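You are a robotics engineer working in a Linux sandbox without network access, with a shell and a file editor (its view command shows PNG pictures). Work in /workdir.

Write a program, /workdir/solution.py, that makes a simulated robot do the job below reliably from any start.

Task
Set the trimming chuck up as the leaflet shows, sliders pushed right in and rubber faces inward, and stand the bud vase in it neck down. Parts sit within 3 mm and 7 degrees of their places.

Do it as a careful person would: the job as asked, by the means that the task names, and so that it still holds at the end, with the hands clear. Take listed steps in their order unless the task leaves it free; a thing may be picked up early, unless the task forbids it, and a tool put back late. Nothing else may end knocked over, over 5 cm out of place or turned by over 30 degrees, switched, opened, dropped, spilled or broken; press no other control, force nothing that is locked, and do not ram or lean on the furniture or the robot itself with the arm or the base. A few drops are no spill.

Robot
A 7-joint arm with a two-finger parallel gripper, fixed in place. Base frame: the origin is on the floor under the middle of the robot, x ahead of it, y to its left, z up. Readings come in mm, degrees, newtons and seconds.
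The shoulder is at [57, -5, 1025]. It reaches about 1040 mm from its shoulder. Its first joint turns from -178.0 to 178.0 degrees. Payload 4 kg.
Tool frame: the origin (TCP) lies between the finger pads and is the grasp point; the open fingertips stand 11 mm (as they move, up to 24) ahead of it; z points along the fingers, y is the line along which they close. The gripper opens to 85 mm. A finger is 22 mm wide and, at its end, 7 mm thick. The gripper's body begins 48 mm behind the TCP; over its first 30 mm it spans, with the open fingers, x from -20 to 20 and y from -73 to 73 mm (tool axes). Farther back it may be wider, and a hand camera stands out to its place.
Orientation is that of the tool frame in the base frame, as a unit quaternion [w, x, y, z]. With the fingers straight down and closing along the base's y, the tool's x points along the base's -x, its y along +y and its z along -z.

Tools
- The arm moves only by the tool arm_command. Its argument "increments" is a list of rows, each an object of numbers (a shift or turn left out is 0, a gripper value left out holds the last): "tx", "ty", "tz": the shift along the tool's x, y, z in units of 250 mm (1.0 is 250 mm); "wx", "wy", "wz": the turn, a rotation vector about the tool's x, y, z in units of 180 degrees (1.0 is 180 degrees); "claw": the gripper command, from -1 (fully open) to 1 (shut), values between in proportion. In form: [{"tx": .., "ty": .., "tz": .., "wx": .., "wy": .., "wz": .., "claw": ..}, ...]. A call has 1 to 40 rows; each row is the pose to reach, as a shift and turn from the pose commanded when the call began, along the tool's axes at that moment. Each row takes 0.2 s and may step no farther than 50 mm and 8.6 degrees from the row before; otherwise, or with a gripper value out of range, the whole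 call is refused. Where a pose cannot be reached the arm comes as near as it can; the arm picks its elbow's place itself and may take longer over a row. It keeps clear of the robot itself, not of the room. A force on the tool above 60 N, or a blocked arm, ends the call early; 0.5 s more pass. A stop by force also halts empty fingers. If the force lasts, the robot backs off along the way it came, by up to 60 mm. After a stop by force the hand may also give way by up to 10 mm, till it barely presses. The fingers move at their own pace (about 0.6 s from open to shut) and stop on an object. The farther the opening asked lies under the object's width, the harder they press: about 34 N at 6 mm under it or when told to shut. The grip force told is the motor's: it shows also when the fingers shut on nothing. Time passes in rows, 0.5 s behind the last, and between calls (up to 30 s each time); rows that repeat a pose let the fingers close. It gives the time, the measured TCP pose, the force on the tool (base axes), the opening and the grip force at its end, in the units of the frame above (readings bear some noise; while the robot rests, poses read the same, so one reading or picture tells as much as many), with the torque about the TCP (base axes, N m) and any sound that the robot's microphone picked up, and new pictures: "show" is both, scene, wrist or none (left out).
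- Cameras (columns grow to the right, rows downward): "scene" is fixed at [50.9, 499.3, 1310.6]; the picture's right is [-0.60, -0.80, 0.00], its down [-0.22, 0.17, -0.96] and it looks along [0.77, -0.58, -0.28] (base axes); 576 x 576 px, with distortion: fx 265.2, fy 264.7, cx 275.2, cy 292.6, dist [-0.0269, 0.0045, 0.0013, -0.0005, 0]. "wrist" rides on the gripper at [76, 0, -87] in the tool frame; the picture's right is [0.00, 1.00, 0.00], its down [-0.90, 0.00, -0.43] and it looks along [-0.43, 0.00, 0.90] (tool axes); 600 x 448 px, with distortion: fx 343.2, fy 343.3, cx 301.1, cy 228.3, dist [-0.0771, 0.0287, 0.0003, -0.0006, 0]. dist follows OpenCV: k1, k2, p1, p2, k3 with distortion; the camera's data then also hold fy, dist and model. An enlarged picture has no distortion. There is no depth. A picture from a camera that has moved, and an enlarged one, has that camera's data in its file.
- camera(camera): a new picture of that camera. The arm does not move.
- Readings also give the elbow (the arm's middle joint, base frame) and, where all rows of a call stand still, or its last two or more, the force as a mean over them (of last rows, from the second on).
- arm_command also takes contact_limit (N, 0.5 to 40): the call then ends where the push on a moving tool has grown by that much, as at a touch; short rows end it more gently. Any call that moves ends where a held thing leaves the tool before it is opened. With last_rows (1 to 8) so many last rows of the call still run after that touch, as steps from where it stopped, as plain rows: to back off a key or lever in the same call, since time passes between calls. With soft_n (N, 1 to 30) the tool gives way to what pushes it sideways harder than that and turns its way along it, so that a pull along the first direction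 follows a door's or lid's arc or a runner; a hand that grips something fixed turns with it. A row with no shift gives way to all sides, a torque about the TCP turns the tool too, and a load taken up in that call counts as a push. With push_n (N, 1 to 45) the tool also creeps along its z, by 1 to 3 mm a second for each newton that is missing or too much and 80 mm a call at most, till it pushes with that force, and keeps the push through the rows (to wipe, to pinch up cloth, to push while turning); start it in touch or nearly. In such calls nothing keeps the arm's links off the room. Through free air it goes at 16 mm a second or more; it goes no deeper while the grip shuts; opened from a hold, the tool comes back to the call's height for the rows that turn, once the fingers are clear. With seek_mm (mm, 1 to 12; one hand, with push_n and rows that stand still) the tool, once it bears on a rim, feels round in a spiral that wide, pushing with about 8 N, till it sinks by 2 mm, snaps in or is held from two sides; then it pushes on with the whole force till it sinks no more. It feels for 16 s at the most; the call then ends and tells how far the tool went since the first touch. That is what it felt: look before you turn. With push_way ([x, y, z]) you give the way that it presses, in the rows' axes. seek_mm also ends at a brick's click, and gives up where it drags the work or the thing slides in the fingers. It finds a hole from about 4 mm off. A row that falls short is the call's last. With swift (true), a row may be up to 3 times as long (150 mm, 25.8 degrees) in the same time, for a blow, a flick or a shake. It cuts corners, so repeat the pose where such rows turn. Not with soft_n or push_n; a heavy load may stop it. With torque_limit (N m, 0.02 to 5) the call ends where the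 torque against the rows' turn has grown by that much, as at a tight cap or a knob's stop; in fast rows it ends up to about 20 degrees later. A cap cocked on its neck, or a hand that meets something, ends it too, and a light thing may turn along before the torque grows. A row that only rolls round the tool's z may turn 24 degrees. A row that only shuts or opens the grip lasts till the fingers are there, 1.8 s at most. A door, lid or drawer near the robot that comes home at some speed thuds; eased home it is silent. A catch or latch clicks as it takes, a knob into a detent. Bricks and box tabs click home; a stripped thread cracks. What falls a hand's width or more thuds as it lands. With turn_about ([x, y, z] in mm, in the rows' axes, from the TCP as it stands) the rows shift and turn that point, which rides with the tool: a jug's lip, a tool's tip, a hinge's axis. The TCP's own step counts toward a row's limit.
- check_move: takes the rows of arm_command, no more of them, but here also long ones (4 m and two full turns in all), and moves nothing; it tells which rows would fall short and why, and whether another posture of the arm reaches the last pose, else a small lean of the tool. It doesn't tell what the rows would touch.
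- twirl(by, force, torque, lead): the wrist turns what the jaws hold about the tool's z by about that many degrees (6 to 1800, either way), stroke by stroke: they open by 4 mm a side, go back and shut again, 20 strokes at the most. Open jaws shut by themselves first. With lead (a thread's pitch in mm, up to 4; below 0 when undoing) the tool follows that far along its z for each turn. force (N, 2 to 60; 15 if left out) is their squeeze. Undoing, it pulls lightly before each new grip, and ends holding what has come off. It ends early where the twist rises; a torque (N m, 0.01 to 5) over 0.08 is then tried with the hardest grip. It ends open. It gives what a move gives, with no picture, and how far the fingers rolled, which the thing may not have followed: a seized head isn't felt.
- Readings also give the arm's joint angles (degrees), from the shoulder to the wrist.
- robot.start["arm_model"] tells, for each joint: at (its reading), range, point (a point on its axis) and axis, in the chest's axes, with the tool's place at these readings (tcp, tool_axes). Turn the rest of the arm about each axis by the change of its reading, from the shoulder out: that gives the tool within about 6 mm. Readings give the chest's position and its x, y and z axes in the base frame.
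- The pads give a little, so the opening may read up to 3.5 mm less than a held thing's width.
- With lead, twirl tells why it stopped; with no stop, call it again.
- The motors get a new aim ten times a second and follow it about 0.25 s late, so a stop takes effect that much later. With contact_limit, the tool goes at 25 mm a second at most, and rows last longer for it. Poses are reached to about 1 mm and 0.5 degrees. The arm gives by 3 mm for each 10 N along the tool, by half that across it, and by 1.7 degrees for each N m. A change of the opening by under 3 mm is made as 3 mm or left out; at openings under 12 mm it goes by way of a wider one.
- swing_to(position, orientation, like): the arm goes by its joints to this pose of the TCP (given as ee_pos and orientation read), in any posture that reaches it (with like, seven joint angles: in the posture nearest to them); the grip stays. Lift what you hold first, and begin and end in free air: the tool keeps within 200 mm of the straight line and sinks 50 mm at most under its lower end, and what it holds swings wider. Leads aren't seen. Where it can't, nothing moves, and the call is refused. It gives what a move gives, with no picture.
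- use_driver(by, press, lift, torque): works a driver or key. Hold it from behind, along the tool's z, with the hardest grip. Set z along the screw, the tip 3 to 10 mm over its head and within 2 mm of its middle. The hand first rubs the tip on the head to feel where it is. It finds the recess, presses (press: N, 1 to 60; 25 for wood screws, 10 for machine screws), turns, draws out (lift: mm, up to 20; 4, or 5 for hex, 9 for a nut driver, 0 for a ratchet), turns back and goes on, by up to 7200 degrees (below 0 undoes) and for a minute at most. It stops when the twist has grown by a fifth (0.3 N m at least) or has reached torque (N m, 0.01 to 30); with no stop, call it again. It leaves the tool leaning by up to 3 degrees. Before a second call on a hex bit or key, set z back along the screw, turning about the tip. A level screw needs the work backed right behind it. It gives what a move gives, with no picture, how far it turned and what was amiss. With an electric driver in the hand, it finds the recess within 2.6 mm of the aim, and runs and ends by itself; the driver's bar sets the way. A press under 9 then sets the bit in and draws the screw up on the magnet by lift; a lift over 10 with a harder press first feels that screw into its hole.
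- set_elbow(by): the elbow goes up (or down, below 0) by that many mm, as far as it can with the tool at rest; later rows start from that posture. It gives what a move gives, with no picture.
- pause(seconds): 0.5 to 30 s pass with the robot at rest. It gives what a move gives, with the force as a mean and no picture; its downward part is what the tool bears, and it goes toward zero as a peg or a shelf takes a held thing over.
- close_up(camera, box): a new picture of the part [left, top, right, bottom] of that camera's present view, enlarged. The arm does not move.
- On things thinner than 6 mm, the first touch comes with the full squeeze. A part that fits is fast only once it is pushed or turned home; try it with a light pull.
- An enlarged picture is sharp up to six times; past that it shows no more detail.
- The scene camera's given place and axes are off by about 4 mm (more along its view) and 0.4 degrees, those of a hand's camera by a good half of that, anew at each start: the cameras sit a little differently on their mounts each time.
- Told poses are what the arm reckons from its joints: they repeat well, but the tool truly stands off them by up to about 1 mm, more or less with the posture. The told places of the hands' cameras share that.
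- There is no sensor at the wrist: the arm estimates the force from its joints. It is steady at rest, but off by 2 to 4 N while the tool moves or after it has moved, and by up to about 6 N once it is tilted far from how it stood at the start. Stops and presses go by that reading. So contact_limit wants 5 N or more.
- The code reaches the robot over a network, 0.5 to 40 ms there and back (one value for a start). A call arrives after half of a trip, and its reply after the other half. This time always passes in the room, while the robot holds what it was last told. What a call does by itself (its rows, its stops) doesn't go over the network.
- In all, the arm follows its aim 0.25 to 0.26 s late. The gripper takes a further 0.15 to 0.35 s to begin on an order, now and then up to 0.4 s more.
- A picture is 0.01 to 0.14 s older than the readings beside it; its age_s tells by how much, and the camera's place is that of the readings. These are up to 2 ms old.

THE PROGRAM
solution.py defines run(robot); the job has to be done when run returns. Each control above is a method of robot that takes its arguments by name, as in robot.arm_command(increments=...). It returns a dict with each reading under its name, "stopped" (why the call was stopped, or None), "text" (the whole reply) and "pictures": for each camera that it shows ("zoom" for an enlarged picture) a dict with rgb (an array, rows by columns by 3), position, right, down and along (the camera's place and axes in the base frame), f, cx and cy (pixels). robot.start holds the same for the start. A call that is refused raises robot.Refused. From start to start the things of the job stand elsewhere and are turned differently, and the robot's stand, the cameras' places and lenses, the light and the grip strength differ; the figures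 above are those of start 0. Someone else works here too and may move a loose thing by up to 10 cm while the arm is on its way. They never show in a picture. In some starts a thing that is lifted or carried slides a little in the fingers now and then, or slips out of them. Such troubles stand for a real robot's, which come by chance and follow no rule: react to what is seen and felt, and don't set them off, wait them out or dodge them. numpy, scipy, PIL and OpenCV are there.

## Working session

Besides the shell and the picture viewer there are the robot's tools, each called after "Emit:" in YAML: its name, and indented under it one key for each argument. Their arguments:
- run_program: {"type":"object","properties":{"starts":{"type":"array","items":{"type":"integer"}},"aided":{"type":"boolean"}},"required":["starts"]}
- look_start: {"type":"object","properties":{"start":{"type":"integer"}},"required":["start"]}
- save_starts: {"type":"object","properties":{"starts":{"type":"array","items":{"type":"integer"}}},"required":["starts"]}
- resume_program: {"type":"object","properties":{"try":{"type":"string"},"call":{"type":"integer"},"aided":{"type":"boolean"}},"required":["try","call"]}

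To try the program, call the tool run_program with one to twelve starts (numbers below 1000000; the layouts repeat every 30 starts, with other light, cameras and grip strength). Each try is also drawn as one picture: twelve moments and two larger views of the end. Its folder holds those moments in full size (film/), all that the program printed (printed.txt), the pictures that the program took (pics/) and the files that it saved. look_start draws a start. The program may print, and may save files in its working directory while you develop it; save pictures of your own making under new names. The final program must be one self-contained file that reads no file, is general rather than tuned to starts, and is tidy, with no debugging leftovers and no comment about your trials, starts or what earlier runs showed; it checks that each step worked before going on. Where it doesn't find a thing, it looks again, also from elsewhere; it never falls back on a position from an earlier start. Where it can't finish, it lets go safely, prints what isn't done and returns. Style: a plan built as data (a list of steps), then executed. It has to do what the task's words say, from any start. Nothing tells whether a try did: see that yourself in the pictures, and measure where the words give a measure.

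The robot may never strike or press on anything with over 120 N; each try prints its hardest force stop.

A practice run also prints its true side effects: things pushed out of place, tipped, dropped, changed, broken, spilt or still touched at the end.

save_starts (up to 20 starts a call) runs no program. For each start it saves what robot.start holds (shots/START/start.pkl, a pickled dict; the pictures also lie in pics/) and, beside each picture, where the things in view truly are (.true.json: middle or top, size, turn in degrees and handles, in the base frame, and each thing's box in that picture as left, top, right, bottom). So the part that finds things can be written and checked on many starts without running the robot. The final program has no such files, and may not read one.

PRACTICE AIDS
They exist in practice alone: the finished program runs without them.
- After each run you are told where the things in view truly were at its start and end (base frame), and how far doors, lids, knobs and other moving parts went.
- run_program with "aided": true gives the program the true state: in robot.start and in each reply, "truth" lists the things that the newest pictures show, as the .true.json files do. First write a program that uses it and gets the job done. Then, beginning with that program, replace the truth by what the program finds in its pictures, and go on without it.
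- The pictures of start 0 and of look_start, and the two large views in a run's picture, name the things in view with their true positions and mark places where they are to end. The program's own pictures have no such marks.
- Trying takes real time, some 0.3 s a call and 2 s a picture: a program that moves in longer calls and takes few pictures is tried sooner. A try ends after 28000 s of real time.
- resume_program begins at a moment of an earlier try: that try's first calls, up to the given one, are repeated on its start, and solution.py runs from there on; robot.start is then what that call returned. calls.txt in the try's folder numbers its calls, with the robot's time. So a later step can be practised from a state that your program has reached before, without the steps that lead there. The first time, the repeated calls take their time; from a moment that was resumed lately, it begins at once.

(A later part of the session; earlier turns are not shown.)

View /workdir/pics/a.png

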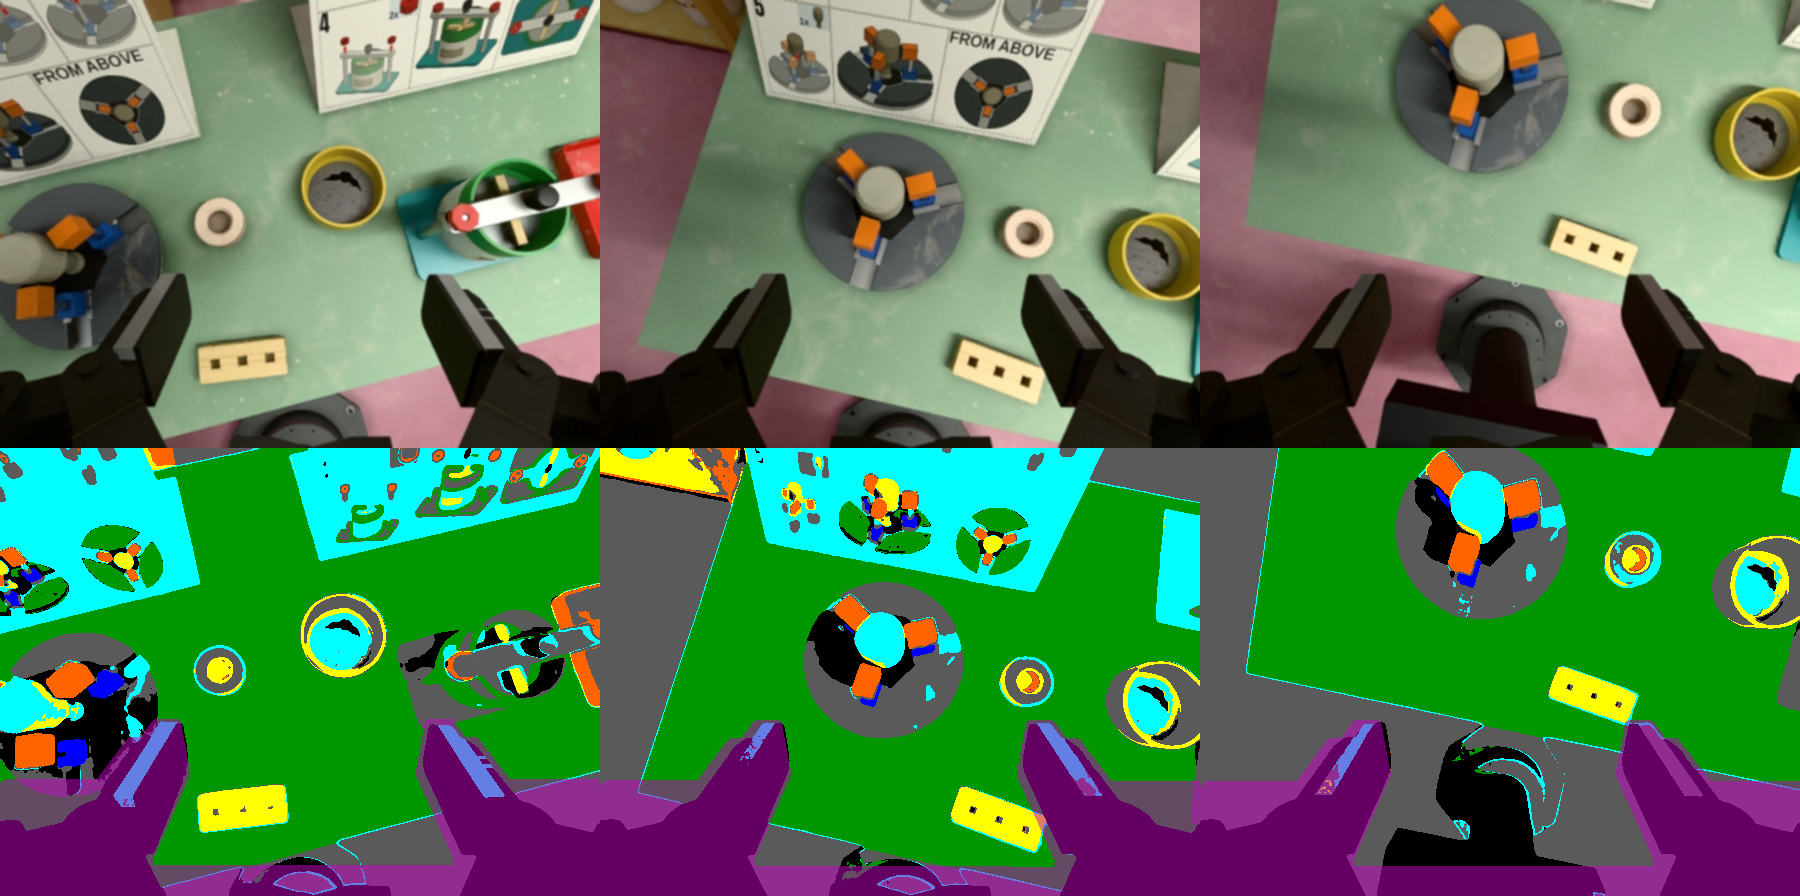

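```bash
cd /workdir && cmp solution.py dev/final_065.py && echo same && wc -l solution.py && python3 -m py_compile solution.py && echo compiles && grep -nE "open\(|pickle|\.json|truth|imwrite|imread|np\.save|np\.load" solution.py; grep -nE "^import|^from" solution.py; grep -nE "#" solution.py | head -80; ls runs | tail -30
```

```text
same
1857 solution.py
compiles
418:    def open(self):
7:from dataclasses import dataclass
8:from functools import cached_property, lru_cache
9:from itertools import permutations, product
10:from typing import Callable, NamedTuple
12:import cv2
13:import numpy as np
14:from numpy.linalg import inv, norm
15:from scipy import ndimage
16:from scipy.spatial import ConvexHull
17:from scipy.spatial.transform import Rotation
24:# ---------------------------------------------------------------------------------------- poses
69:# --------------------------------------------------------------------------------------- shapes
173:SLOT_MOUTH, SLOT_HOME = 98.0, 56.0            # a slider's distance from the plate's middle
248:SLIDER_HEAD = Shape('slider', [(box(-16, 16, -10, 10, 14, 36), 'blue')], ring(rectangle(16, 10), 36))    # over the slot
305:# --------------------------------------------------------------------------------------- vision
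402:        glare = self.rgb[..., 0] > 245      # red is cut off there, which makes things look greener
530:ON_TOP = (20, 20, 0.01, 0.01, 0.01, 20)        # the spread of a thing that stands on a known level
567:# -------------------------------------------------------------------------------------- finding
569:CELL, GRID_CORNER, GRID_SIZE = 2.5, np.array([50.0, -600.0]), (440, 580)      # a raster seen from above
883:# ---------------------------------------------------------------------------------------- reach
964:# ------------------------------------------------------------------------------------- planning
967:LIFT = 40.0                                     # how high a part is carried over the bare table
968:OPENING = 15.0                                  # how much wider than a part the fingers open
969:DRAG = 65.0                                     # how far a hemmed-in part is drawn
970:WAY_ROOM = 14.0                                 # how far a travelling hand keeps above what lies under it
971:FINGER_ROOM = 2.4                               # how far the fingers keep above what lies under them
992:    pose: np.ndarray        # of the TCP, in the part's frame
1140:    thing: Thing            # what to take, in that one of its like poses that the grasp refers to
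1142:    direct: bool            # whether it can go straight to its goal, or is first set down for a better grip
1143:    park: Thing = None      # how to set it down, if that matters
1146:# ------------------------------------------------------------------------------------------ arm
1236:# ------------------------------------------------------------------------------------------ job
1241:# Bearing, distance and pitch of the hand for pictures of the whole bench.
1244:# Yaw and lean of the hand for pictures of one thing.
1248:# How far a part in its place may be shifted and turned; a jaw sags inward on its rod.
1252:VASE_OFF = 0.8      # how far from the plate's middle the vase may be left
1253:# The least score for a fallen part; the vase has few edges, so that other things mimic it more easily.
1255:# How far a held part may be shifted and turned between the pads.
1267:        self.earlier = []       # views of the bench before the first rod is moved
1268:        self.loose = []         # parts that lie about
1269:        self.fitted = {}        # (shape, slot): pose on the plate, in the plate's frame
1270:        self.held = None        # the part in the fingers, with its pose in the tool frame
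1271:        self.grasp = None       # how it was meant to be held
1272:        self.width = 0          # and how wide it is there
1273:        self.failed = []        # hand poses at which a grip or a fitting was begun and not finished
1275:    # what is where
1315:    # moving
1345:    # looking
1507:        if lifted and apart(best.pose, start.pose)[1] < 1.5:      # a tilt too small to be sure of counts as none
1536:    # choosing
1596:    # handling
1761:    # the steps
1802:# ----------------------------------------------------------------------------------------- plan
1817:ROUNDS = 30         # each trouble starts a new round, with a new look at the whole bench
1818:TRIES = 9           # so many troubles at one step end the job
1819:# A fit that breaks down on a poor picture counts as a trouble too.
065_start255
065_start256
065_start257
065_start258
065_start259
065_start260
065_start261
065_start262
065_start263
065_start264
065_start265
066_start266
066_start267
066_start268
066_start269
066_start270
066_start271
066_start272
066_start273
066_start274
066_start275
066_start276
066_start277
067_start278
067_start279
067_start280
067_start281
067_start282
067_start283
068_start274
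```

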